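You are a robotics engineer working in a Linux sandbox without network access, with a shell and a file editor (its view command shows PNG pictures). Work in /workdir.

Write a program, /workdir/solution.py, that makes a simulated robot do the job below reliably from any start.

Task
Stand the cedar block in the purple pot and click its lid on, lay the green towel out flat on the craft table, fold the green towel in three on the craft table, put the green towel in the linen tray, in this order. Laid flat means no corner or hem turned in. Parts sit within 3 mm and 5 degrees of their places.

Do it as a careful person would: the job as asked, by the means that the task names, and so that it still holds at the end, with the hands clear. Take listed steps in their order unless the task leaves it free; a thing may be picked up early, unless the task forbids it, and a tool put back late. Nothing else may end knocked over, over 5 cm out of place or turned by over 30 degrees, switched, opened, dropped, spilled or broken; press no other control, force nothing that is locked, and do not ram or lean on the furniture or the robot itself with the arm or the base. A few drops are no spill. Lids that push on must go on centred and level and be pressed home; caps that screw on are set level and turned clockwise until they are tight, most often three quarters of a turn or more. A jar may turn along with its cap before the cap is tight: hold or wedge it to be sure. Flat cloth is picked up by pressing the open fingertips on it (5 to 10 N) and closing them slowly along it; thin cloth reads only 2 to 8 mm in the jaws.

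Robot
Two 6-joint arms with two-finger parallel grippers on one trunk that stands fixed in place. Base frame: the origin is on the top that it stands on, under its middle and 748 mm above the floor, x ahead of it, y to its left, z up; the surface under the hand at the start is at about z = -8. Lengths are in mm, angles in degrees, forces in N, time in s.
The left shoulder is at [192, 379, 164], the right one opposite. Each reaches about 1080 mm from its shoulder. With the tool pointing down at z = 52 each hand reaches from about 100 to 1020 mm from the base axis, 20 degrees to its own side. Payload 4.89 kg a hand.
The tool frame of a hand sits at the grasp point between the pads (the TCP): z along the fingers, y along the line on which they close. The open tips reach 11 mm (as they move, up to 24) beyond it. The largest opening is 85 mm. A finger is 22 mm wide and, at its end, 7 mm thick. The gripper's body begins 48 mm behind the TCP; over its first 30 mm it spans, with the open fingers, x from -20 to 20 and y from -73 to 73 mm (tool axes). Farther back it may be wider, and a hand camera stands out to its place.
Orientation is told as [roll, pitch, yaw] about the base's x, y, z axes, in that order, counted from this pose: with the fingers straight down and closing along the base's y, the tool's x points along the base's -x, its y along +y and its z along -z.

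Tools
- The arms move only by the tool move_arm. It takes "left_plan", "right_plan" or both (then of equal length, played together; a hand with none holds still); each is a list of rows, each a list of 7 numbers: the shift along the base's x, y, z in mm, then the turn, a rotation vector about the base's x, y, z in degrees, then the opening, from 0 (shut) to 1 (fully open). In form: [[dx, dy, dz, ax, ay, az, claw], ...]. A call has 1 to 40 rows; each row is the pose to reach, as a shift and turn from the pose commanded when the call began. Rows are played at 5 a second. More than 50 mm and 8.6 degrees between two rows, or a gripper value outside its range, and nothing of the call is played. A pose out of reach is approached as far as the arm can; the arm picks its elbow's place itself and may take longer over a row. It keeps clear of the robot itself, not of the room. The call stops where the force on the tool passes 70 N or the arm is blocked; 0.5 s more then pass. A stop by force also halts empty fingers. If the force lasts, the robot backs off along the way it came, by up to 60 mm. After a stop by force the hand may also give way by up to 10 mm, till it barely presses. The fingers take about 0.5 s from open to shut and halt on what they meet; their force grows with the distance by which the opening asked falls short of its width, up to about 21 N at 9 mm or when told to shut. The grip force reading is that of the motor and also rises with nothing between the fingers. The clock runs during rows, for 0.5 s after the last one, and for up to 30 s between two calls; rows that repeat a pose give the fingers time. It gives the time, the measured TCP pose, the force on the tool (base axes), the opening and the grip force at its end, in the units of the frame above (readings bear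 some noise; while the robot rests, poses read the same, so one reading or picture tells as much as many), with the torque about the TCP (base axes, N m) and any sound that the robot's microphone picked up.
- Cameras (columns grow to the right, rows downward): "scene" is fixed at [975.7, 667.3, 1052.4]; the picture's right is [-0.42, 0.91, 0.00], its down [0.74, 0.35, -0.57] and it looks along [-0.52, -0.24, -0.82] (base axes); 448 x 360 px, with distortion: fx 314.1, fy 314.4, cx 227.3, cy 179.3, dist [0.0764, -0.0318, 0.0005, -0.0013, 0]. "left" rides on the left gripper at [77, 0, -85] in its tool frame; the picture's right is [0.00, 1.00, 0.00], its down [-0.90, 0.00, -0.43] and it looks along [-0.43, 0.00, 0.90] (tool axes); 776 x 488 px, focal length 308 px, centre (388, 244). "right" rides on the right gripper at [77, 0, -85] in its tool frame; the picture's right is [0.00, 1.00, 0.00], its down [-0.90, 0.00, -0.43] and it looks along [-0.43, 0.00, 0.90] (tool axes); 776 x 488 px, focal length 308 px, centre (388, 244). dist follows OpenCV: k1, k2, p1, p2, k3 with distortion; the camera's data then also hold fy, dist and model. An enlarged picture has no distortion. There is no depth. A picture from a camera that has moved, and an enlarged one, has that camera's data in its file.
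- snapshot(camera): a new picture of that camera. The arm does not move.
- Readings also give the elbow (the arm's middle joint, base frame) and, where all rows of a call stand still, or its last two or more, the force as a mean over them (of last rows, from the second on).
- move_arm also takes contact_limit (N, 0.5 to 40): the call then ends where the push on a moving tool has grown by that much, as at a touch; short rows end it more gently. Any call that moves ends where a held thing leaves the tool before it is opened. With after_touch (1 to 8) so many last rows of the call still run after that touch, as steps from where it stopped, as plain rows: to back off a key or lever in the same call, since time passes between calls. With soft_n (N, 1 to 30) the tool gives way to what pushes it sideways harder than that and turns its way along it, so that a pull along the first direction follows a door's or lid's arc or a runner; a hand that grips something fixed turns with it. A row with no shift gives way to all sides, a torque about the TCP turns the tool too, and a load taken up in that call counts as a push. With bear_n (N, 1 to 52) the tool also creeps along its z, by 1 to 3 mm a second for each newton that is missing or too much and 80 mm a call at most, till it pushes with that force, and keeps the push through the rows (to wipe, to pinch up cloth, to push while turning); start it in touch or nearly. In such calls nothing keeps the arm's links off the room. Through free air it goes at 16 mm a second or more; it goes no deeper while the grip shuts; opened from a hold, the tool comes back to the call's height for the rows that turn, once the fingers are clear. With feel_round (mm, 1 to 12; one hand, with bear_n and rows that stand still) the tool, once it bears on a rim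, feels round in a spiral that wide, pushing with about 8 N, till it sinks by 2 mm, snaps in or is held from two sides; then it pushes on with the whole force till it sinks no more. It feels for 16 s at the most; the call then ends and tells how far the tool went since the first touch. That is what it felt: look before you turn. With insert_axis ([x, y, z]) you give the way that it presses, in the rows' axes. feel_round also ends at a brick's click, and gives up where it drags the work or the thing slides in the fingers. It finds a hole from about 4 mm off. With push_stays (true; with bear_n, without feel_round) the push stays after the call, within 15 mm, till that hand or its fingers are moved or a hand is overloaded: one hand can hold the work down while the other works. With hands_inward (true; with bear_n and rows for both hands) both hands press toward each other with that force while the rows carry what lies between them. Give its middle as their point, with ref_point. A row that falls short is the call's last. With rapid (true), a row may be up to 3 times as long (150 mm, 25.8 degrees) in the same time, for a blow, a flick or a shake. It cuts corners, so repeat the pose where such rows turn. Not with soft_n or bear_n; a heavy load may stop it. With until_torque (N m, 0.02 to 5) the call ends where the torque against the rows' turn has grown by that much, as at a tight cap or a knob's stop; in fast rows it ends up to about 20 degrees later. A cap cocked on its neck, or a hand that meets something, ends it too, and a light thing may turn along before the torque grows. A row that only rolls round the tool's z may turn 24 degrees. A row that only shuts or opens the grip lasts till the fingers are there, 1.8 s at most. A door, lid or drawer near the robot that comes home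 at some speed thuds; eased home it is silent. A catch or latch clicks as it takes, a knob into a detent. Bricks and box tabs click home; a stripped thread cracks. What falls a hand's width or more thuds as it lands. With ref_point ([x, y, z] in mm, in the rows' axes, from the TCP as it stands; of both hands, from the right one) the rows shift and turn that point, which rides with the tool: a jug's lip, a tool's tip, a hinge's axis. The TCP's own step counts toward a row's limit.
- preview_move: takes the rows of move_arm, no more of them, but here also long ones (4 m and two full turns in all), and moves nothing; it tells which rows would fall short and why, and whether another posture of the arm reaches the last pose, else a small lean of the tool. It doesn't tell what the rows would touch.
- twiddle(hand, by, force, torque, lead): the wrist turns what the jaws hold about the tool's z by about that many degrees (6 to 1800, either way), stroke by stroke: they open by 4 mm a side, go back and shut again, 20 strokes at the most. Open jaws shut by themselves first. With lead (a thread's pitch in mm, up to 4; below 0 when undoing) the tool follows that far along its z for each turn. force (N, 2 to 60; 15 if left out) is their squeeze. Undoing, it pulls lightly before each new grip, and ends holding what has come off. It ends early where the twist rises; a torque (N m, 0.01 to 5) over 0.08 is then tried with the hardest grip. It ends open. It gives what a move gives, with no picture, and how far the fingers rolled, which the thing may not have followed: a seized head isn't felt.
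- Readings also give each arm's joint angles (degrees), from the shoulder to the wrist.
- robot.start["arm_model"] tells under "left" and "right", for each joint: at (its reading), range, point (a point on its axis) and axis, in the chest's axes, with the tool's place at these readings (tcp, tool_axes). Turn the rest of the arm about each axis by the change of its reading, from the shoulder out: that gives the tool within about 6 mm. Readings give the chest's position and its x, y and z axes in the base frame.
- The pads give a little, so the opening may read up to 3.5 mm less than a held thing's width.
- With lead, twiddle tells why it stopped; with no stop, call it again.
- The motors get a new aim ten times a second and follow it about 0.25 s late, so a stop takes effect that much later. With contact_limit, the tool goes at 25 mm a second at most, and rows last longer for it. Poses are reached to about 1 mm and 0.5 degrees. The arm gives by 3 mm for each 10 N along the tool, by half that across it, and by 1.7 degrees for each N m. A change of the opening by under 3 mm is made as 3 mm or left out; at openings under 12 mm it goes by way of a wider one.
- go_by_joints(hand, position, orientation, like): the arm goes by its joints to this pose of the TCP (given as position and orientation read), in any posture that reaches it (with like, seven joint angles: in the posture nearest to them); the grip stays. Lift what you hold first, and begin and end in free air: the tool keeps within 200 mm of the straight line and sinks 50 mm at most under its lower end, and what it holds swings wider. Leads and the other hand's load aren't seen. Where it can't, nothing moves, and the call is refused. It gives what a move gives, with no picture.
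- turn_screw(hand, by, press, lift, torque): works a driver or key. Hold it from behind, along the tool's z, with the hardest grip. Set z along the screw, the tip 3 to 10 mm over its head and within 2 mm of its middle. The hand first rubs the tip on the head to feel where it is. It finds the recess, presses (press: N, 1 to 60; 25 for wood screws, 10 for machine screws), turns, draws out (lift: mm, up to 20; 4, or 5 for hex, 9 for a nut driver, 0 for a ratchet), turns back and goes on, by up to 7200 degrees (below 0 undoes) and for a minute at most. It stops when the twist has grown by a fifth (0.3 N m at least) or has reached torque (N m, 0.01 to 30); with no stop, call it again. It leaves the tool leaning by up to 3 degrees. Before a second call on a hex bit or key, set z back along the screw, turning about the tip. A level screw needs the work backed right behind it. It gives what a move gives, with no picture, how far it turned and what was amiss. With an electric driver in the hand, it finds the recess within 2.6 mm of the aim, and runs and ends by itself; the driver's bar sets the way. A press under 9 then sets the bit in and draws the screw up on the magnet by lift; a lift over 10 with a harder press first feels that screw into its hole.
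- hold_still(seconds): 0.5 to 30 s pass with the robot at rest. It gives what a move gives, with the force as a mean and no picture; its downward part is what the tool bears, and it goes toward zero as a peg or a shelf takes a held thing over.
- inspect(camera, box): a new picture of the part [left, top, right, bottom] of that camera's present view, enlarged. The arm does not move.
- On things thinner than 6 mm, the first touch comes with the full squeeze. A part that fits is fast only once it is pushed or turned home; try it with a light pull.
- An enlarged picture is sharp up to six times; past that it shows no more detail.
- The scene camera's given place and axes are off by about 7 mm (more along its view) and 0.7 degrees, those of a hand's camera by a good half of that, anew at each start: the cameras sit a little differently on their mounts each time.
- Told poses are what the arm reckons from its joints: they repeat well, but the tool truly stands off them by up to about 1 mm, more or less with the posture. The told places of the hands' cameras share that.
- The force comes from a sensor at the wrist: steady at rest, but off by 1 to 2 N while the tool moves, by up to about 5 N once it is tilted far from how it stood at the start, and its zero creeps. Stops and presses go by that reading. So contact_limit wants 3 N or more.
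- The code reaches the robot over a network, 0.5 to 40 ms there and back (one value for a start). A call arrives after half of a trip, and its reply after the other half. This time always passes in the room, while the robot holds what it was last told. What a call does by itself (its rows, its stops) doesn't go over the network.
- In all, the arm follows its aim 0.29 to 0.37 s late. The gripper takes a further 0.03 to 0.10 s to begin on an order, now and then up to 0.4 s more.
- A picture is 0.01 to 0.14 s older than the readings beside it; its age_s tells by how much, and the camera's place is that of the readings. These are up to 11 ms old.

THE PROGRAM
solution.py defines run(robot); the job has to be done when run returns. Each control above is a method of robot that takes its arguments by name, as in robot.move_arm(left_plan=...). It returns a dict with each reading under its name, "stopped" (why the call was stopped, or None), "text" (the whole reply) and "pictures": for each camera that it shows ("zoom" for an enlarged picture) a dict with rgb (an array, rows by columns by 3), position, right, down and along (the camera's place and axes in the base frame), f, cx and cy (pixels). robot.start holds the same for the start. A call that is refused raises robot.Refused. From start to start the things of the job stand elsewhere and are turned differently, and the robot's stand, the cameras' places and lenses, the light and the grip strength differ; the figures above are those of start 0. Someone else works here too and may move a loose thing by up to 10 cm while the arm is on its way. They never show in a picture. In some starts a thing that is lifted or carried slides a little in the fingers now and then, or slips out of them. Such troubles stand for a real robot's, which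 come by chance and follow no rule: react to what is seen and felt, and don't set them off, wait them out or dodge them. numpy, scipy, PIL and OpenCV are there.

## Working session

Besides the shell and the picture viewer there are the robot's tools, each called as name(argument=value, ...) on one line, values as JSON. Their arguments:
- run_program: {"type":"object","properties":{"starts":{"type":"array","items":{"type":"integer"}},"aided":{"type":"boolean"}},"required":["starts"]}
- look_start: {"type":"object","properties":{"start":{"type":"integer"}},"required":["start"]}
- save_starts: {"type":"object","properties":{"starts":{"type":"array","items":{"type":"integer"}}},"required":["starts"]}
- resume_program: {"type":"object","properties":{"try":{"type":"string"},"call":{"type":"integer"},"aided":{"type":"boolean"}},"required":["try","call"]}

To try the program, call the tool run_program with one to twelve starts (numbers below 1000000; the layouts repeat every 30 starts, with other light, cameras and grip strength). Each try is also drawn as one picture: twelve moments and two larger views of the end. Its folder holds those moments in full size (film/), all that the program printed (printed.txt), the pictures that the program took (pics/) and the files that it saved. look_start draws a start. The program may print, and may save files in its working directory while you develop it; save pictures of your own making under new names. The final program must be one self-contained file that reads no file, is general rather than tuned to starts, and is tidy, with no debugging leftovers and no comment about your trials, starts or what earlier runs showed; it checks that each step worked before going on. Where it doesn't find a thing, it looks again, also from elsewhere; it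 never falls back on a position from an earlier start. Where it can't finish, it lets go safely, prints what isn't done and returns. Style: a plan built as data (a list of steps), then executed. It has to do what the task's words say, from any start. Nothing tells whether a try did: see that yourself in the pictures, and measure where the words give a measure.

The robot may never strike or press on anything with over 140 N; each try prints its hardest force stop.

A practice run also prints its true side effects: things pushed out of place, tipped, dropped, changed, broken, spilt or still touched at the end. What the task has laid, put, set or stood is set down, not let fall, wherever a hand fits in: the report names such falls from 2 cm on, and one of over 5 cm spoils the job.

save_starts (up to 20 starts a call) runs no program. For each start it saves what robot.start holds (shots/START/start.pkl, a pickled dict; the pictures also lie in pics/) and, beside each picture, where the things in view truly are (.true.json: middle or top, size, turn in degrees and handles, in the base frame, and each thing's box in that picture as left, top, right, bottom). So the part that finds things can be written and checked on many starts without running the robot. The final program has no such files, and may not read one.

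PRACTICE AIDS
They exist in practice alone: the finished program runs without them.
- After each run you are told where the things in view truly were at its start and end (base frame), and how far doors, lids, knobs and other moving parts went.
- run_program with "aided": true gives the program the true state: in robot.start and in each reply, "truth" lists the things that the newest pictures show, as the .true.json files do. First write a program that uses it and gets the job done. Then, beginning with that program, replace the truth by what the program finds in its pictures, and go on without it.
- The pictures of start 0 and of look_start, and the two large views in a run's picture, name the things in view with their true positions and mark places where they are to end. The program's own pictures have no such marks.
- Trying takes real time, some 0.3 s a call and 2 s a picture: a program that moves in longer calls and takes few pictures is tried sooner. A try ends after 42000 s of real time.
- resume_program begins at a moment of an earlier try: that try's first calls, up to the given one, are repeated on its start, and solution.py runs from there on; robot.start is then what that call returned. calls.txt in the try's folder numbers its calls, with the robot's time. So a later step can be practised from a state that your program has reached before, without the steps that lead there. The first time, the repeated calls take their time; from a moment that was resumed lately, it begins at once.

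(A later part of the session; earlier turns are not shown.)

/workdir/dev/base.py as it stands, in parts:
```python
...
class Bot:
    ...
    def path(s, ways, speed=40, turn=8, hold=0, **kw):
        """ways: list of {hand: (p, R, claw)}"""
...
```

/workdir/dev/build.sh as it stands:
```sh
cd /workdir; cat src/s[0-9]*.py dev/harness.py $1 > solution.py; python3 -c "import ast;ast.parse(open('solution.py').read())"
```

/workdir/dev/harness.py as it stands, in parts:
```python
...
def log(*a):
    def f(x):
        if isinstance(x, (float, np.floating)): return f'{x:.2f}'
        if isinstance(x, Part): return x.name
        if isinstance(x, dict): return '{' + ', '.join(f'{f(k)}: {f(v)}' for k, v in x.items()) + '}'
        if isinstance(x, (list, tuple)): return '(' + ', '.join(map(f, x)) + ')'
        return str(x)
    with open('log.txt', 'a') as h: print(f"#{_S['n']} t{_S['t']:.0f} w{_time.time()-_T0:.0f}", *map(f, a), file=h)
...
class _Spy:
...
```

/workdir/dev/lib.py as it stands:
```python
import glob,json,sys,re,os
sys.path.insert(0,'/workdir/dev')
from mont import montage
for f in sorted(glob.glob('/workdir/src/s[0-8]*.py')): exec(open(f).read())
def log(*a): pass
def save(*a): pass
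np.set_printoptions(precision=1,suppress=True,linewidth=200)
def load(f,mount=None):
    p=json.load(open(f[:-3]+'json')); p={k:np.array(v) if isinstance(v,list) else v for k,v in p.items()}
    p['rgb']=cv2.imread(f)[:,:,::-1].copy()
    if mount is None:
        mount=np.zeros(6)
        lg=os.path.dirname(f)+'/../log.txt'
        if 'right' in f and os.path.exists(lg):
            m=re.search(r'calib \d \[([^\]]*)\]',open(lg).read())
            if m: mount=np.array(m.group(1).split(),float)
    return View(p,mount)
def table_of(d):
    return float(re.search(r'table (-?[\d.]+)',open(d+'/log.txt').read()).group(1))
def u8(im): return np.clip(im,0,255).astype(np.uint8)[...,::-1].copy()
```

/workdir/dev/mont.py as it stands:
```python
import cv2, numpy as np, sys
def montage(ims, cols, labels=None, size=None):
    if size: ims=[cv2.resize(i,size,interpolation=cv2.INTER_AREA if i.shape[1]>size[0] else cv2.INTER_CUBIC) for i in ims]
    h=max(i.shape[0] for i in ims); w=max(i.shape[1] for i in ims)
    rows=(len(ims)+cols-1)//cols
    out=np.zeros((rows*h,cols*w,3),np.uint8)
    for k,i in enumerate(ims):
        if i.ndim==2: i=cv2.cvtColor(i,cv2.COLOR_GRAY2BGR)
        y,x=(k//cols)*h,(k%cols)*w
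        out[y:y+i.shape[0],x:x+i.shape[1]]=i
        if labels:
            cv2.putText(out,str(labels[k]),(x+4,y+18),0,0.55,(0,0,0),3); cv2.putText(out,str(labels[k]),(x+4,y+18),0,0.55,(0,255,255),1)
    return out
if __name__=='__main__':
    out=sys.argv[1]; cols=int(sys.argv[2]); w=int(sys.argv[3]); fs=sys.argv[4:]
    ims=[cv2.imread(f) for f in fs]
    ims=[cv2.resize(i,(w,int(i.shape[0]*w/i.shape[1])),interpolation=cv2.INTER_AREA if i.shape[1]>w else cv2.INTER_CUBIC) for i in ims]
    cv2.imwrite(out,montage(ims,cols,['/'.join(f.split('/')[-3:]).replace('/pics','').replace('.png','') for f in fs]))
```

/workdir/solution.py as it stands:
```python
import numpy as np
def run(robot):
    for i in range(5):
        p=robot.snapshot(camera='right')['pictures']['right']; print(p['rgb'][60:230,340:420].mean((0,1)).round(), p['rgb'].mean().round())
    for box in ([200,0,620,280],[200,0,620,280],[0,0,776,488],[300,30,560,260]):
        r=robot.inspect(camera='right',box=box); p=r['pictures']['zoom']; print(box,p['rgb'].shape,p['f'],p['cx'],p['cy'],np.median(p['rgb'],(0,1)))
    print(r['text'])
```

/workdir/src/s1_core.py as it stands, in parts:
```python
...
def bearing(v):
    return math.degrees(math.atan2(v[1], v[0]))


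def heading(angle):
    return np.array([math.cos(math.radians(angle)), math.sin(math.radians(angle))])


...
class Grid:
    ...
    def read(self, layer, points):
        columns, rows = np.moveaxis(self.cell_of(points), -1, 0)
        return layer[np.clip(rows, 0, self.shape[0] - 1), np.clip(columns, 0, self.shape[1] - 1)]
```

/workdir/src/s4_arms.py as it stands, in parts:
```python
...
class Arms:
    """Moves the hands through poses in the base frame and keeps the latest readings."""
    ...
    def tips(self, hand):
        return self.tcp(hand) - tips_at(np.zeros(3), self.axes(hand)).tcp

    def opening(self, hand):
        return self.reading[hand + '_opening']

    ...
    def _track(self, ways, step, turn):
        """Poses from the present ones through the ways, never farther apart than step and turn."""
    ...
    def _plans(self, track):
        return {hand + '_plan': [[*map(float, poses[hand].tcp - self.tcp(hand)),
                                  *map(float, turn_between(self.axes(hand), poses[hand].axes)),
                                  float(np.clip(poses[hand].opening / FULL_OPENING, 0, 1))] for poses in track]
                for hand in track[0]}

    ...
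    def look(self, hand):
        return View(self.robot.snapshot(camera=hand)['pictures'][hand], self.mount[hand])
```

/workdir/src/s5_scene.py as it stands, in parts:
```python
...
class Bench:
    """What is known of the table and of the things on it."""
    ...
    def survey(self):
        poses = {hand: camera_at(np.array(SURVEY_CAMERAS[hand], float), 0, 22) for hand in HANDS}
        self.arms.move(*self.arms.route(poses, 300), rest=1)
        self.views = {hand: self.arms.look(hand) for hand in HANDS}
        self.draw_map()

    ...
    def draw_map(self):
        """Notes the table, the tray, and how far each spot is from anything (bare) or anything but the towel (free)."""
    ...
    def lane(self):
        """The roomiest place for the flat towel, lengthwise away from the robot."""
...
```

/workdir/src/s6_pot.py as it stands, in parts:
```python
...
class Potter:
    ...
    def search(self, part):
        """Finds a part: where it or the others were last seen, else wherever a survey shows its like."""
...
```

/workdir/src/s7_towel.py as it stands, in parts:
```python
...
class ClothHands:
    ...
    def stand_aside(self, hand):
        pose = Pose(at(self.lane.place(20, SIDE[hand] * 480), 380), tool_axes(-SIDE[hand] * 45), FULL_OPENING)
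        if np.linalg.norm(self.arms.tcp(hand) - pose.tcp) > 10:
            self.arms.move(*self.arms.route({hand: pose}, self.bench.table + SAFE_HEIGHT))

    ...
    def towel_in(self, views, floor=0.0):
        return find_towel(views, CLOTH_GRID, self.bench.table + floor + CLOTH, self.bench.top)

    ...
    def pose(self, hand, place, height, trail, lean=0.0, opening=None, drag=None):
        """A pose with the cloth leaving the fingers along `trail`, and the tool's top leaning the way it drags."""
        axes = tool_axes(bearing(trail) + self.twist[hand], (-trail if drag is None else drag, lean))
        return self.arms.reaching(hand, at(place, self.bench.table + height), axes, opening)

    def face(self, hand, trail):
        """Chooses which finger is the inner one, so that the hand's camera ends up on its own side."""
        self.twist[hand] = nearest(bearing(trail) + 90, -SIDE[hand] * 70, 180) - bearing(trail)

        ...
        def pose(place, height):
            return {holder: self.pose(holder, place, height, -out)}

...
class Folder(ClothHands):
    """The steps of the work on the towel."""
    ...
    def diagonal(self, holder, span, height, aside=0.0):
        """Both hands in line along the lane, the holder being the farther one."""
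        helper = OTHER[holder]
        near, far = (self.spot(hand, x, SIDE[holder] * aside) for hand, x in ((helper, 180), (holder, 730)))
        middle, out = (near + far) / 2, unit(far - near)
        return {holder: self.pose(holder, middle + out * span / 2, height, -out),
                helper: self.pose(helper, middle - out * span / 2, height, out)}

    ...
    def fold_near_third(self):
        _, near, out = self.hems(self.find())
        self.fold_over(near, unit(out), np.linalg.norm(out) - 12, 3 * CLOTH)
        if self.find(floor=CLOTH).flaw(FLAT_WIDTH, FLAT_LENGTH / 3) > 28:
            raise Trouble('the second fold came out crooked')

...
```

```bash
cd /workdir && grep -B8 -A2 "TROUBLE" runs/039_start217/log.txt | cut -c1-150; grep -B3 -A2 "#347.*TROUBLE" runs/039_start209/log.txt | cut -c1-150;  ls runs/039_start217/pics/*.png | sed 's/.*pics.//; s/.png//' | tr '\n' ' '; echo;  ls runs/038_start217/pics/*.png | sed 's/.*pics.//; s/.png//' | tr '\n' ' '
```

```text
#105 t158 w206 flaw [-159.2 -103.6 -286.5 -286.3 -384.1 -258.8] 38.56 0.23
#109 t165 w214 corner left [495.9 203.9] -101.19 74.91
#109 t165 w214    T ((333, 5, -2), (376, -70, -2), (363, -36, 54), (488, 208, 14)) 0.24 65.00
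#112 t176 w241 pinch {left: (4.80, [488.7 164.5   1.2])}
#118 t194 w321 corner right [359. -99.] 17.86 95.93
#118 t194 w321    T ((540, -37, -2), (359, -100, -2), (638, 44, 46), (743, -46, 280)) 0.47 280.00
#121 t202 w357 pinch {right: (4.00, [396.  -87.   -2.1])}
#123 t211 w404 stretch True 551.50
#133 t228 w497 TROUBLE lay the towel out flat the corner next to the held one was not found
#134 t228 w498    T ((353, -102, 4), (201, 59, -2), (509, 14, -2), (726, 48, 55)) 0.38 55.00
#137 t231 w504 STEP lay the towel out flat
#332 t687 w1717    T ((532, 22, -3), (324, 7, 1), (790, 107, 15), (751, 32, 261)) 0.47 276.00
#335 t694 w1752 pinch {right: (4.40, [363.6  -5.4  -2.9])}
#337 t702 w1795 stretch True 566.72
#347 t719 w1881 TROUBLE lay the towel out flat the corner next to the held one was not found
#348 t719 w1882    T ((354, -134, 1), (198, 115, 1), (588, -17, -3), (730, 126, 36)) 0.62 51.00
#351 t722 w1891 END {cedar block: ([0. 0. 6.], 1), vented lid: ([ 0.  1. 18.], 0)}
000_left 000_right 000_scene 002_left 003_right 013_right 017_right 020_right 024_right 027_right 031_right 034_right 038_right 041_right 049_right 059_right 062_right 078_right 081_right 084_right 088_right 095_right 106_right 117_right 121_left 122_right 127_right 131_left 143_right 158_right 161_right 162_scene 169_right 174_left 185_right 199_right 208_scene 217_right 225_scene 233_right 244_right 255_right 258_right 261_right 267_left 268_right 277_right 280_right 
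000_left 000_right 000_scene 002_left 003_right 013_right 017_right 020_right 024_right 027_right 031_right 034_right 038_right 041_right 049_right 059_right 062_right 078_right 081_right 084_right 088_right 095_right 106_right 117_right 121_left 122_right 127_right 131_left 143_right 158_right 161_right 169_right 173_left 184_right 198_right 215_right 230_right 241_right 255_right 270_right 280_right 291_right 294_right 298_right 303_left 304_right 314_right 317_right 
```

```bash
cd /workdir && R=runs/039_start217/pics; Q=runs/039_start209/pics; python3 dev/mont.py view/a.png 4 388 $R/143_right.png $R/158_right.png $R/162_scene.png $R/169_right.png runs/038_start217/pics/169_right.png $Q/166_right.png $Q/388_right.png $Q/392_scene.png
```

```text
(no output)
```

View /workdir/view/a.png

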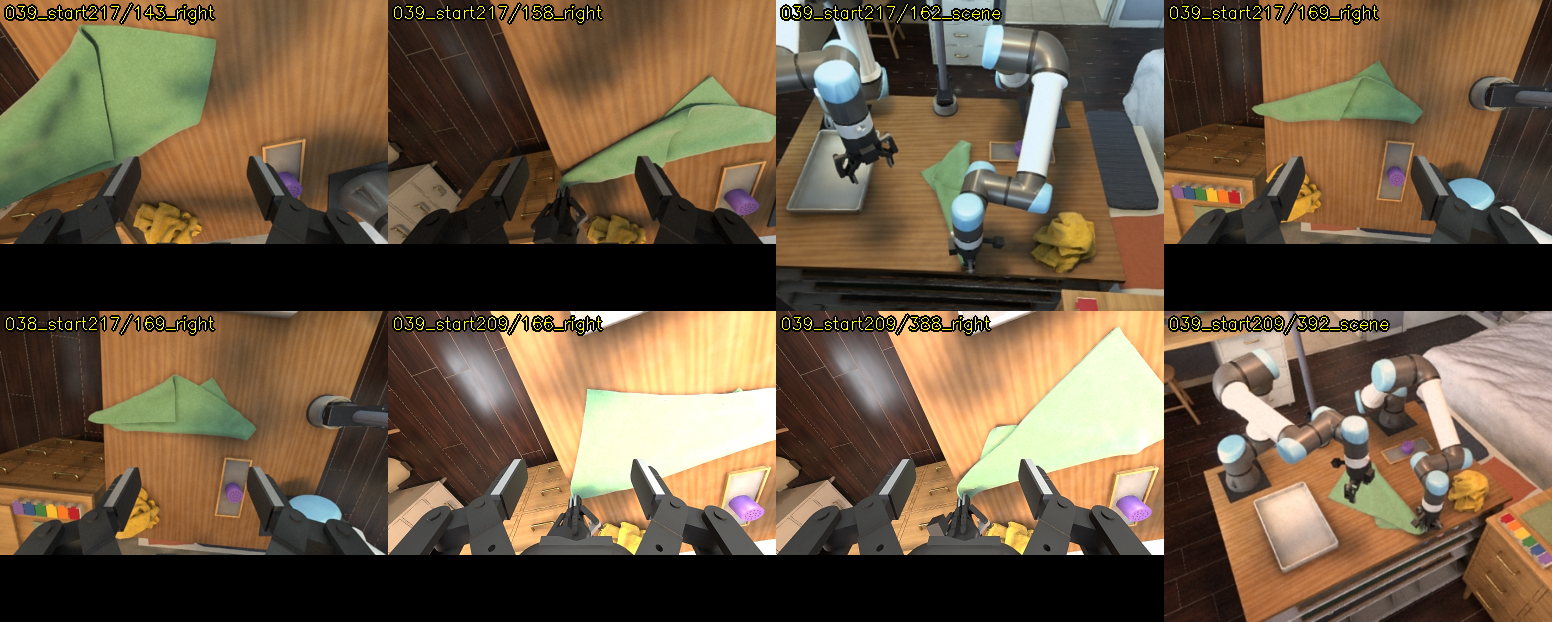

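```bash
cd /workdir && R=runs/038_start217/pics; sed -n '205,235p' runs/038_start217/calls.txt | tr '\n' ';'; ls runs/038_start217/film; python3 dev/mont.py view/a.png 4 388 $R/230_right.png $R/241_right.png $R/255_right.png $R/270_right.png; ls runs/038_start212/pics/*.png | sed 's/.*pics.//; s/.png//; s/_right//' | tr '\n' ' '; sed -n '/STEP stand/,/STEP click/p' runs/039_start212/log.txt | cut -c1-130
```

```text
205 421.6 s move_arm;206 423.1 s move_arm;207 424.3 s move_arm;208 424.3 s preview_move;209 426.2 s move_arm;210 427.7 s move_arm;211 427.8 s preview_move;212 429.7 s move_arm;213 433.0 s move_arm;214 433.0 s preview_move;215 436.1 s move_arm;216 436.1 s snapshot;217 439.8 s move_arm;218 441.5 s move_arm;219 445.0 s move_arm;220 446.4 s move_arm;221 451.7 s move_arm;222 455.4 s move_arm;223 464.1 s move_arm;224 465.9 s move_arm;225 468.6 s move_arm;226 472.1 s move_arm;227 472.1 s preview_move;228 475.5 s move_arm;229 475.5 s snapshot;230 478.9 s move_arm;231 480.7 s move_arm;232 484.2 s move_arm;233 489.3 s move_arm;234 490.9 s move_arm;235 493.7 s move_arm;00_0s.png
01_27s.png
02_54s.png
03_81s.png
04_107s.png
05_137s.png
06_190s.png
07_238s.png
08_305s.png
09_381s.png
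10_475s.png
11_569s.png
000_left 000 000_scene 002_left 003 014 017 022 025 030 034 039 047 057 062 066 071 075 080 084 089 093 098 102 108 114 117 123 126 132 135 141 144 150 153 160 165 168 174 177 182 196 199 203 235 242 251 263 267_left 268 272 277_left 288 301 319 334 345 356 359 362 368_left 369 378 381 #25 t32 w39 STEP stand the cedar block in the pot
#28 t38 w45 block off [ 2.5 68.9  4. ]
#31 t38 w46 axes cedar block -45 0
#36 t47 w56 grip cedar block [222.3 391.1  36. ] 30.00 24.90
#37 t49 w59       moved cedar block [222. 390.  21.] [222. 390.  55.] 0
#38 t52 w62       moved cedar block [222. 390.  55.] [260. 281.  55.] 0
#39 t52 w63 pot [220.2 321.3  32. ] [219.6 321.6  32. ]
#39 t52 w63 held cedar block [260.3 281.6  70. ] ([259.6 282.3], 14.69, 0.60)
#40 t53 w65       moved cedar block [260. 281.  55.] [219. 321.  55.] 1
#41 t56 w69       moved cedar block [219. 321.  55.] [220. 321.  30.] 1
#41 t56 w69 lowered [-0.1 -0.1  5. ]
#42 t58 w71       moved cedar block [220. 321.  30.] [219. 322.  25.] 0
#47 t64 w79 block off [-1.3  1.2  8. ]
#54 t64 w80 axes cedar block 55 0
#59 t73 w90 grip cedar block [218.7 322.5  40. ] 29.70 21.90
#60 t74 w91       moved cedar block [219. 322.  25.] [219. 322.  28.] 0
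#62 t76 w95       moved cedar block [219. 322.  28.] [219. 321.  25.] 1
#62 t76 w95 lowered [-0.5 -0.2  0.1]
#68 t84 w104 block off [-0.7 -0.3  8. ]
#68 t84 w104 STEP click the lid on
```

View /workdir/view/a.png

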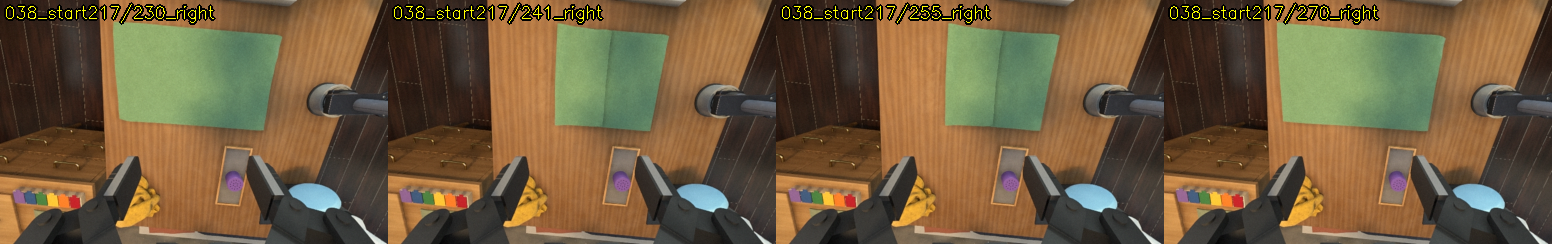

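```bash
cd /workdir && sed -n '184,204p' runs/038_start217/calls.txt | tr '\n' ';'; cat runs/038_start217/pics/241_right.json | head -c 600; cat dev/z.py; R=runs/038_start212/pics; python3 dev/mont.py view/a.png 4 388 $R/047_right.png $R/057_right.png $R/062_right.png $R/066_right.png $R/071_right.png $R/075_right.png $R/080_right.png $R/084_right.png $R/150_right.png $R/153_right.png $R/160_right.png $R/168_right.png
```

```text
184 362.9 s move_arm;185 368.2 s move_arm;186 371.9 s move_arm;187 380.8 s move_arm;188 382.5 s move_arm;189 385.0 s move_arm;190 388.5 s move_arm;191 388.6 s preview_move;192 391.9 s move_arm;193 391.9 s snapshot;194 395.4 s move_arm;195 397.1 s move_arm;196 400.7 s move_arm;197 405.8 s move_arm;198 407.4 s move_arm;199 410.1 s move_arm;200 413.3 s move_arm;201 413.3 s preview_move;202 416.2 s move_arm;203 416.2 s snapshot;204 419.9 s move_arm;{"position": [427.3, -60.4, 504.5], "right": [-1.0, -0.0036, 0.0013], "down": [-0.0031, 0.9635, 0.2675], "along": [-0.0022, 0.2674, -0.9635], "f": 307.5, "cx": 388.0, "cy": 244.0, "age_s": 0.039}
INS, INB, OPEN, LEAN, IRON = 55, 28, 56, 10, 0
def setup(robot):
    robot = _Spy(robot); arms = Arms(robot); bench = Bench(arms); f = Folder(arms, bench)
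    bench.table = -4.0
    f.choose_lane()
    bench.table = _S['K']['linen tray']['centre'][2] - 17.5
    return robot, arms, bench, f
def run(robot):
    robot, arms, bench, f = setup(robot)
    try: f.stow()
    except Trouble as t: print(t)
```

View /workdir/view/a.png

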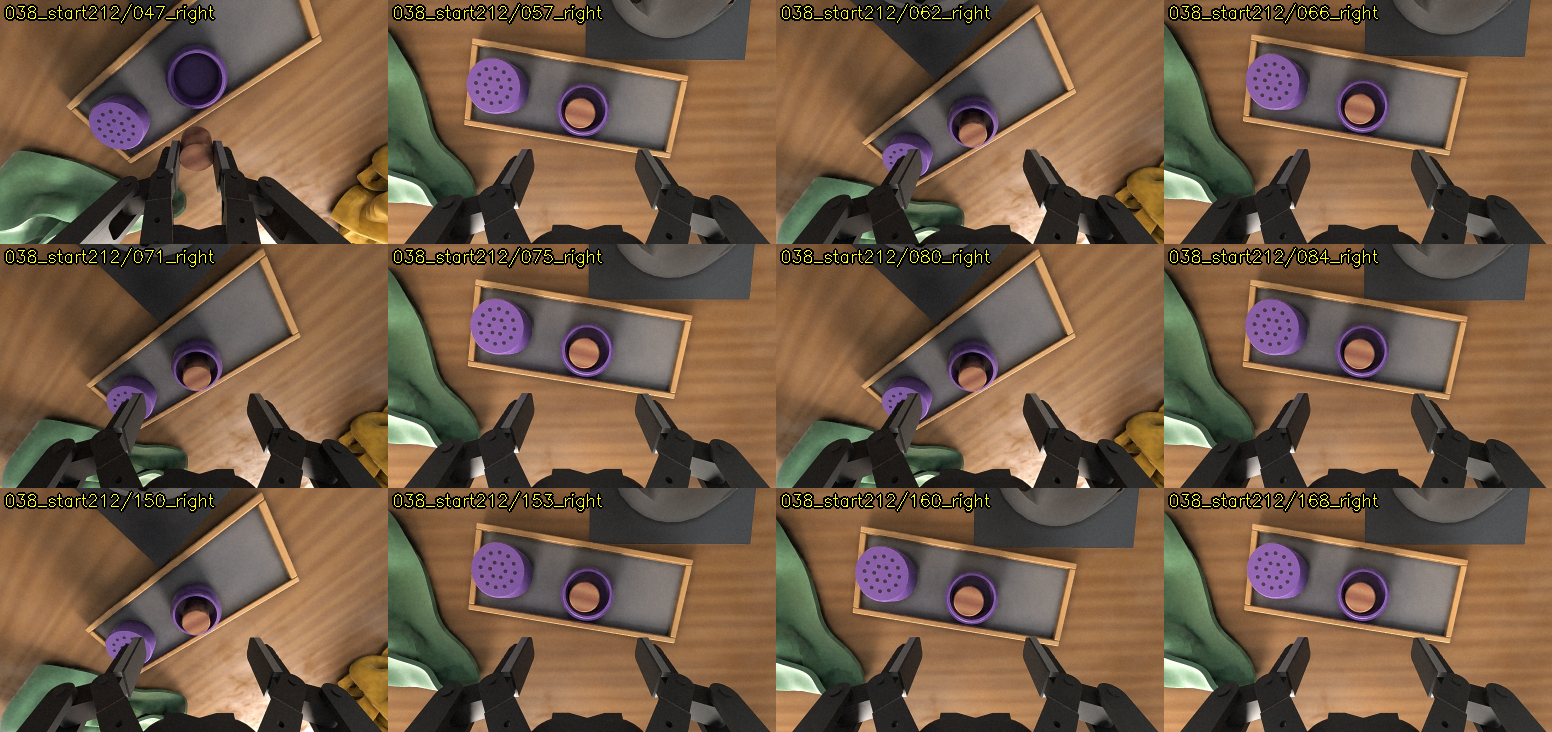

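```bash
cd /workdir && cat > dev/w.py <<'EOF'

def run(robot):
    raw = robot
    robot = _Spy(robot); arms = Arms(robot); bench = Bench(arms); f = Folder(arms, bench)
    bench.table = TABLE
    arms.mount['right'] = np.array(MOUNT)
    bench.top = Box(np.array([380., -50]), heading(0), 720, 1200); f.lane = Box(np.array([418., -40]), heading(0), 500, 300)
    mv = arms.move
    def move(*a, **k):
        try: return mv(*a, **k)
        finally: log(k, arms.tips('right'), arms.reading['right_orientation'], arms.reading['right_contact_force'], arms.reading['right_joint angles'], arms.opening('right'))
    arms.move = move
    f.outline = f.towel_in([arms.look('right')])[0]
    try: f.fold_near_third()
    except Trouble as t: print(t); log(arms.reading['text'])
EOF
python3 - <<'EOF' >> dev/w.py
import re
s=open('/workdir/runs/039_start217/log.txt').read()
print('TABLE =',re.search(r'table (-?[\d.]+)',s).group(1)); print('MOUNT =',list(map(float,re.search(r'calib \d \[([^\]]*)\]',s).group(1).split())))
EOF
sh dev/build.sh dev/w.py
```

```text
(no output)
```

resume_program(try="038_start217", call=203, aided=true)

```text
start 217: the program ran to its end; ended at 442 s after 11 calls; force stops 0; side effects: none; picture: runs/045_start217/film.png
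truly, at the start (base frame, mm): moth guard pot middle [284.0, 289.0, 14.0], turned -96.0 degrees; cedar block middle [293.0, 368.0, 16.0], turned -96.0 degrees; vented lid middle [275.0, 204.0, 13.0], turned -96.0 degrees; green towel middle [401.0, 43.0, 20.0], its own corners [[333.0, 5.0, -2.0], [376.0, -70.0, -2.0], [363.0, -36.0, 54.0], [488.0, 208.0, 14.0]], 24% lying open; craft table top [323.0, -33.0, -5.0], turned -97.0 degrees; linen top [322.0, -397.0, 1.0], turned -95.0 degrees; small yellow t-shirt middle [662.0, 368.0, 27.0], its own corners (two of the hem, then the upper outer ends) [[583.0, 374.0, -3.0], [656.0, 373.0, -3.0], [699.0, 264.0, -4.0], [617.0, 451.0, -4.0]], the middle of its top edge [743.0, 336.0, 0.0], 21% lying open; little grey board middle [284.0, 289.0, 1.0], turned -96.0 degrees; linen tray middle [322.0, -397.0, 13.0], turned -95.0 degrees
truly, at the end (base frame, mm): moth guard pot middle [284.0, 289.0, 14.0], turned -96.0 degrees; cedar block middle [284.0, 289.0, 20.0], turned -95.0 degrees; vented lid middle [284.0, 289.0, 32.0], turned -97.0 degrees; green towel middle [420.0, -63.0, 5.0], its own corners [[339.0, -201.0, 9.0], [360.0, 85.0, 13.0], [497.0, 80.0, 22.0], [474.0, -213.0, 25.0]], 36% lying open; craft table top [323.0, -33.0, -5.0], turned -97.0 degrees; linen top [322.0, -397.0, 1.0], turned -95.0 degrees; small yellow t-shirt middle [662.0, 368.0, 27.0], its own corners (two of the hem, then the upper outer ends) [[583.0, 374.0, -3.0], [656.0, 373.0, -3.0], [699.0, 264.0, -4.0], [617.0, 451.0, -4.0]], the middle of its top edge [743.0, 336.0, 0.0], 21% lying open; little grey board middle [284.0, 289.0, 1.0], turned -96.0 degrees
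truly, parts that move: bead organiser red lid turns from 0 (shut) to 110 (open) degrees: -0 at the start, -0 to -0 on the way, -0 at the end; bead organiser orange lid turns from 0 (shut) to 110 (open) degrees: -0 at the start, -0 to -0 on the way, -0 at the end; bead organiser yellow lid turns from 0 (shut) to 110 (open) degrees: -0 at the start, -0 to -0 on the way, -0 at the end; bead organiser green lid turns from 0 (shut) to 110 (open) degrees: -0 at the start, -0 to -0 on the way, -0 at the end; bead organiser blue lid turns from 0 (shut) to 110 (open) degrees: -0 at the start, -0 to -0 on the way, -0 at the end
```

```bash
cd /workdir && cut -c1-220 runs/041_start217/log.txt | head -30
```

```text
cut: runs/041_start217/log.txt: No such file or directory
```

```bash
cd /workdir && cut -c1-220 runs/045_start217/log.txt | head -30; grep calib runs/039_start217/log.txt
```

```text
#2 t421 w1087 {} [ 182.2 -178.2   70.6] (-3.90, 0.20, 85.50) (0.50, 0.10, 0.90) (36.60, -28.70, 0.00, 150.30, 124.40, 92.70, -48.90) 48.40
#3 t424 w1090 {step: 25} [ 180.6 -180.    -3.1] (-3.80, 1.70, 85.40) (0.40, -0.40, 0.30) (37.60, -12.70, 0.00, 157.10, 146.10, 93.80, -47.90) 48.40
#4 t427 w1102 {bear_n: 7} [ 204.9 -180.8   -1.6] (-4.00, 1.70, 85.30) (-0.90, 1.90, 5.30) (34.30, -10.80, 0.00, 155.80, 147.00, 93.90, -51.10) 4.00
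#4 t427 w1102 pinch {left: (4.00, [225.7  85.   -2.4]), right: (4.00, [ 204.9 -180.8   -1.6])}
#5 t432 w1131 {step: 25.00} [ 448.1 -198.1   28.3] (41.10, 0.20, 85.60) (-1.30, 0.00, 1.50) (7.50, 28.40, 0.00, 100.10, 88.00, 82.30, -80.90) 4.00
#6 t433 w1134 {} [ 448.2 -197.3   30.2] (41.10, 0.20, 85.60) (-0.50, 0.10, 0.70) (7.60, 28.30, 0.00, 100.00, 87.80, 82.30, -80.80) 24.80
#7 t436 w1140 {step: 25} [ 447.4 -207.1  139.8] (0.10, -0.30, 85.80) (0.20, 0.00, -1.10) (11.00, -3.60, 0.00, 121.30, 117.80, 89.70, -74.80) 24.80
#8 t439 w1142 {} [ 447.2 -207.   139.8] (0.00, -0.30, 85.80) (0.10, 0.10, -1.00) (11.00, -3.60, 0.00, 121.40, 117.80, 89.70, -74.80) 24.80
#10 t442 w1144 {rest: 1} [417.6  16.8 382.2] (-0.10, 9.90, 89.90) (0.00, -0.50, 0.00) (40.60, 13.90, 0.00, 64.20, 71.70, 97.60, -48.90) 85.20
#11 t442 w1145    T ((339, -201, 9), (360, 85, 13), (497, 80, 22), (474, -213, 25)) 0.36 25.00
#11 t442 w1145 outline 1 ([420.3 -63.4], [0.1 1. ], 306.47, 171.17) (([ 324.5 -205.5], 91.75), ([ 489. -222.], 90.23), ([510.9  79.6], 95.70), ([348.4  91.4], 95.73))
#11 t442 w1145 flaw [-3.2 -0.7  8.8 10.5  6.1  8.9] 5.23 1.05
#29 t37 w46 calib 6 [ 1.1 -5.4 -1.8  0.3 -0.   0.2] [274.3 204.1  24.4] 0.14 1.89 table -4.94
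```

```bash
cd /workdir && cat > dev/q4.py <<'EOF'
exec(open('dev/lib.py').read())
import pickle
class A: base={'left':np.array([60.,420]),'right':np.array([60.,-420])}
seen={}
for d in sorted(glob.glob('runs/*'))[::-1]:
    n=int(d.split('start')[1])
    L,R=d+'/pics/002_left.png',d+'/pics/003_right.png'
    if n in seen or not(os.path.exists(L) and os.path.exists(R)): continue
    v={'left':load(L,np.zeros(6)),'right':load(R,np.zeros(6))}
    if v['left'].origin[2]<480: continue
    b=Bench(A); b.table=-5; b.views=v; b.draw_map(); l=b.lane()
    seen[n]=(d,tuple(b.top),b.tray and tuple(b.tray),tuple(l))
pickle.dump(seen,open('dev/surveys.pkl','wb'))
print(len(seen),sorted(set(range(30))-{n%30 for n in seen}))
print(sorted({(n%30,int(s[3][0][0]),int(s[3][0][1]),round(bearing(s[3][1]))) for n,s in seen.items()}))
EOF
time python3 dev/q4.py
```

```text
49 []
[(0, 426, 30, 0), (1, 418, -130, 0), (1, 426, -130, 0), (2, 386, -10, 0), (2, 386, 0, 0), (3, 418, -10, 0), (4, 426, -10, 0), (5, 434, -80, 0), (6, 426, 10, 4), (6, 426, 20, 4), (7, 418, -50, 0), (7, 426, -60, -4), (8, 418, -40, 0), (9, 418, -50, 0), (10, 434, 70, 0), (10, 434, 80, 0), (11, 418, -70, 0), (12, 426, -130, 0), (13, 410, -10, 0), (13, 418, 0, 0), (14, 418, 10, 0), (15, 442, -30, 4), (16, 434, 20, 0), (17, 426, 80, 0), (17, 426, 90, 0), (18, 418, -40, 0), (19, 418, -90, 0), (19, 426, -90, 0), (20, 418, -120, 0), (21, 418, -120, 0), (22, 410, -50, 0), (23, 402, -30, 0), (24, 426, -40, 0), (25, 418, -10, 0), (26, 402, -100, 0), (27, 418, -90, 0), (28, 402, -120, 0), (28, 410, -120, 0), (29, 426, 20, 0)]
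real	1m2.865s
user	1m1.687s
sys	0m1.854s
```

```bash
cd /workdir && cat > dev/w.py <<'EOF'

def run(robot):
    import re
    arms = Arms(robot); bench = Bench(arms); f = Folder(arms, bench)
    bench.table = -5; bench.top = Box(np.array([360., -50]), heading(0), 720, 1200)
    f.lane = Box(np.array([420., 0]), heading(0), 500, 300)
    bench.survey()
    for h in HANDS: f.stand_aside(h)
    def why(*ways):
        t = robot.preview_move(**arms._plans(arms._track(ways, 250.0, 45.0)))['text']
        return '.' if 'every row is in reach' in t else 'A' if 'other arm' in t else 'J' if 'joint' in t else 'R' if 'robot' in t else '?'
    for lim in (-70, -40, -10, 20):
      def spot(hand, x, aside=0.0):
        place = f.lane.place((x - f.lane.centre[0]) / f.lane.along[0])
        return np.array([x, SIDE[hand] * max(SIDE[hand] * (place[1] + aside), min(lim, 260 - x))])
      f.spot = spot
      for holder in HANDS:
        out = []
        for y in (-130, -50, 20, 90):
          for ang in (-8, 0, 8):
            f.lane = Box(np.array([420., y]), heading(ang), 500, 300)
            f.face(holder, -f.lane.along); f.face(OTHER[holder], f.lane.along)
            s = ''.join(why(f.diagonal(holder, *a)) for a in ((240, 310), (400, 310), (490, 310), (573, 310), (561, 280, -135), (561, 130, 0), (561, 35, 95), (240, 110)))
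            if s.strip('.'): out.append(f'{y}/{ang}:{s}')
        print(lim, holder, *out)
EOF
sh dev/build.sh dev/w.py
```

```text
(no output)
```

run_program(starts=[0], aided=true)

```text
start 0: the program ran to its end; ended at 14 s after 773 calls; force stops 0; side effects: none; picture: runs/046_start0/film.png
truly, at the start (base frame, mm): moth guard pot middle [304.0, 340.0, 11.0], turned -100.0 degrees; cedar block middle [297.0, 432.0, 13.0], turned 81.0 degrees; vented lid middle [289.0, 257.0, 10.0], turned -100.0 degrees; green towel middle [413.0, 57.0, 15.0], its own corners [[349.0, 11.0, -5.0], [403.0, -55.0, -5.0], [434.0, -18.0, -1.0], [513.0, 234.0, 5.0]], 28% lying open; linen top [349.0, -316.0, -2.0], turned -104.0 degrees; linen tray middle [349.0, -316.0, 10.0], turned -104.0 degrees
truly, at the end (base frame, mm): moth guard pot middle [304.0, 340.0, 11.0], turned -100.0 degrees; cedar block middle [297.0, 432.0, 13.0], turned 81.0 degrees; vented lid middle [289.0, 257.0, 10.0], turned -100.0 degrees; green towel middle [413.0, 57.0, 15.0], its own corners [[349.0, 11.0, -5.0], [403.0, -55.0, -5.0], [434.0, -18.0, -1.0], [513.0, 234.0, 5.0]], 28% lying open; craft table top [337.0, 22.0, -8.0], turned -96.0 degrees; linen top [349.0, -316.0, -2.0], turned -104.0 degrees; linen tray middle [349.0, -316.0, 10.0], turned -104.0 degrees; small yellow t-shirt middle [669.0, 430.0, 24.0], its own corners (two of the hem, then the upper outer ends) [[590.0, 433.0, -6.0], [663.0, 434.0, -6.0], [708.0, 326.0, -7.0], [623.0, 512.0, -7.0]], the middle of its top edge [750.0, 398.0, -3.0], 21% lying open; little grey board middle [304.0, 340.0, -2.0], turned -100.0 degrees
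-70 left 20/-8:..AA.... 90/-8:..A.....
-70 right -50/8:..AA....
-40 left 20/-8:..A.....
-40 right
-10 left
-10 right
20 left
20 right
```

```bash
cd /workdir && tail -16 runs/038_start210/calls.txt | tr '\n' ';'; echo; sed -n '150,215p' runs/038_start210/calls.txt | sed 's/_move//; s/_arm//; s/ s / /' | tr '\n' ';'; python3 -c "
import pickle; s=pickle.load(open('shots/0/start.pkl','rb')); print(s['arm_model']['left']['range'], s['arm_model']['right']['range'])"
```

```text
254 562.5 s move_arm;255 566.3 s move_arm;256 570.0 s move_arm;257 573.9 s move_arm;258 578.6 s move_arm;259 584.7 s move_arm;260 584.8 s preview_move;261 588.5 s move_arm;262 588.5 s snapshot;263 590.9 s move_arm;264 592.0 s move_arm;265 592.0 s preview_move;266 593.0 s move_arm;267 593.9 s move_arm;268 594.8 s move_arm;269 595.7 s move_arm;
150 288.9 preview;151 292.6 move;152 292.7 snapshot;153 295.1 move;154 296.8 move;155 300.5 move;156 304.2 move;157 308.6 move;158 309.9 move;159 309.9 preview;160 310.8 move;161 314.5 move;162 320.8 move;163 327.4 move;164 329.1 move;165 331.8 move;166 335.5 move;167 335.5 preview;168 339.4 move;169 339.4 snapshot;170 343.3 move;171 343.3 preview;172 347.2 move;173 347.2 snapshot;174 349.8 move;175 353.5 move;176 357.2 move;177 361.1 move;178 366.0 move;179 372.1 move;180 372.1 preview;181 375.9 move;182 375.9 snapshot;183 377.7 move;184 378.8 move;185 378.9 preview;186 379.8 move;187 383.5 move;188 390.2 move;189 396.7 move;190 398.4 move;191 401.1 move;192 404.8 move;193 404.9 preview;194 408.8 move;195 408.8 snapshot;196 412.6 move;197 412.6 preview;198 416.3 move;199 416.4 snapshot;200 422.0 move;201 425.6 move;202 429.4 move;203 433.3 move;204 441.0 move;205 447.1 move;206 447.1 preview;207 450.8 move;208 450.9 snapshot;209 453.1 move;210 454.2 move;211 454.2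 preview;212 455.2 move;213 456.1 move;214 457.0 move;215 457.9 move;[[-170.0, 170.0], [-95.0, 112.0], [0.0, 0.0], [2.0, 164.0], [-66.0, 273.0], [-170.0, 170.0], [-175.0, 175.0]] [[-170.0, 170.0], [-95.0, 112.0], [0.0, 0.0], [2.0, 164.0], [-66.0, 273.0], [-170.0, 170.0], [-175.0, 175.0]]
```

```bash
cd /workdir && cat > dev/w.py <<'EOF'

def run(robot):
    arms = Arms(robot); bench = Bench(arms); f = Folder(arms, bench)
    bench.table = -5; bench.top = Box(np.array([360., -50]), heading(0), 720, 1200)
    f.lane = Box(np.array([420., 0]), heading(0), 500, 300)
    bench.survey()
    def why(*ways):
        t = robot.preview_move(**arms._plans(arms._track(ways, 250.0, 45.0)))['text']
        return '.' if 'every row is in reach' in t else 'A' if 'other arm' in t else 'J' if 'joint' in t else 'R' if 'robot' in t else '?'
    for holder in HANDS:
      helper = OTHER[holder]; S = SIDE[holder]
      for h in HANDS: f.stand_aside(h)
      f.face(holder, -f.lane.along); f.face(helper, f.lane.along)
      for low in (260, 70):
        for fy in (-130, -10, 110):
          arms.move({holder: f.pose(holder, (745, S * fy), low + 30 * (low < 100), -f.lane.along)})
          out = []
          for h in (116, 5):
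            for x in (280, 380, 480):
              out.append(''.join(why({helper: f.pose(helper, (x, S * (fy + dy)), h, heading(0), 4, 54)}) for dy in range(-40, 201, 40)))
            out.append('|')
          print(holder, low, fy, *out)
EOF
sh dev/build.sh dev/w.py
```

```text
(no output)
```

run_program(starts=[0], aided=true)

```text
start 0: the program ran to its end; ended at 40 s after 522 calls; force stops 0; side effects: none; picture: runs/047_start0/film.png
truly, at the start (base frame, mm): moth guard pot middle [304.0, 340.0, 11.0], turned -100.0 degrees; cedar block middle [297.0, 432.0, 13.0], turned 81.0 degrees; vented lid middle [289.0, 257.0, 10.0], turned -100.0 degrees; green towel middle [413.0, 57.0, 15.0], its own corners [[349.0, 11.0, -5.0], [403.0, -55.0, -5.0], [434.0, -18.0, -1.0], [513.0, 234.0, 5.0]], 28% lying open; linen top [349.0, -316.0, -2.0], turned -104.0 degrees; linen tray middle [349.0, -316.0, 10.0], turned -104.0 degrees
truly, at the end (base frame, mm): moth guard pot middle [304.0, 340.0, 11.0], turned -100.0 degrees; cedar block middle [297.0, 432.0, 13.0], turned 81.0 degrees; vented lid middle [289.0, 257.0, 10.0], turned -100.0 degrees; green towel middle [413.0, 57.0, 15.0], its own corners [[349.0, 11.0, -5.0], [403.0, -55.0, -5.0], [434.0, -18.0, -1.0], [513.0, 234.0, 5.0]], 28% lying open; linen top [349.0, -316.0, -2.0], turned -104.0 degrees; small yellow t-shirt middle [669.0, 430.0, 24.0], its own corners (two of the hem, then the upper outer ends) [[590.0, 433.0, -6.0], [663.0, 434.0, -6.0], [708.0, 326.0, -7.0], [623.0, 512.0, -7.0]], the middle of its top edge [750.0, 398.0, -3.0], 21% lying open; little grey board middle [304.0, 340.0, -2.0], turned -100.0 degrees; green project tray middle [551.0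, 0.0, -260.0], turned -96.0 degrees
truly, parts that move: bead organiser red lid turns from 0 (shut) to 110 (open) degrees: -0 at the start, -0 to -0 on the way, -0 at the end; bead organiser orange lid turns from 0 (shut) to 110 (open) degrees: -0 at the start, -0 to -0 on the way, -0 at the end; bead organiser yellow lid turns from 0 (shut) to 110 (open) degrees: -0 at the start, -0 to -0 on the way, -0 at the end; bead organiser green lid turns from 0 (shut) to 110 (open) degrees: -0 at the start, -0 to -0 on the way, -0 at the end
left 260 -130 .....AA ....... ....... | ....... ....... ....... |
left 260 -10 ...AAAA ....AAA ....... | ......A ....... ....... |
left 260 110 ..AAAAA ......A ....... | ....... ....... ....... |
left 70 -130 ....AAA .....AA ....... | .....AA .....AA ....... |
left 70 -10 ...AAAA ....AAA ......A | .....AA ....... ....... |
left 70 110 .AAAAAA ..AAAAA .....AA | ......A ....... ....... |
right 260 -130 .....AA ....... ....... | ....... ....... ....... |
right 260 -10 ...AAAA ....AAA ....... | ......A ....... ....... |
right 260 110 ..AAAAA ......A ....... | ....... ....... ....... |
right 70 -130 ....AAA .....AA ....... | .....AA .....AA ....... |
right 70 -10 ...AAAA ....AAA ......A | .....AA ....... ....... |
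right 70 110 .AAAAAA ..AAAAA .....AA | ......A ....... ....... |
```

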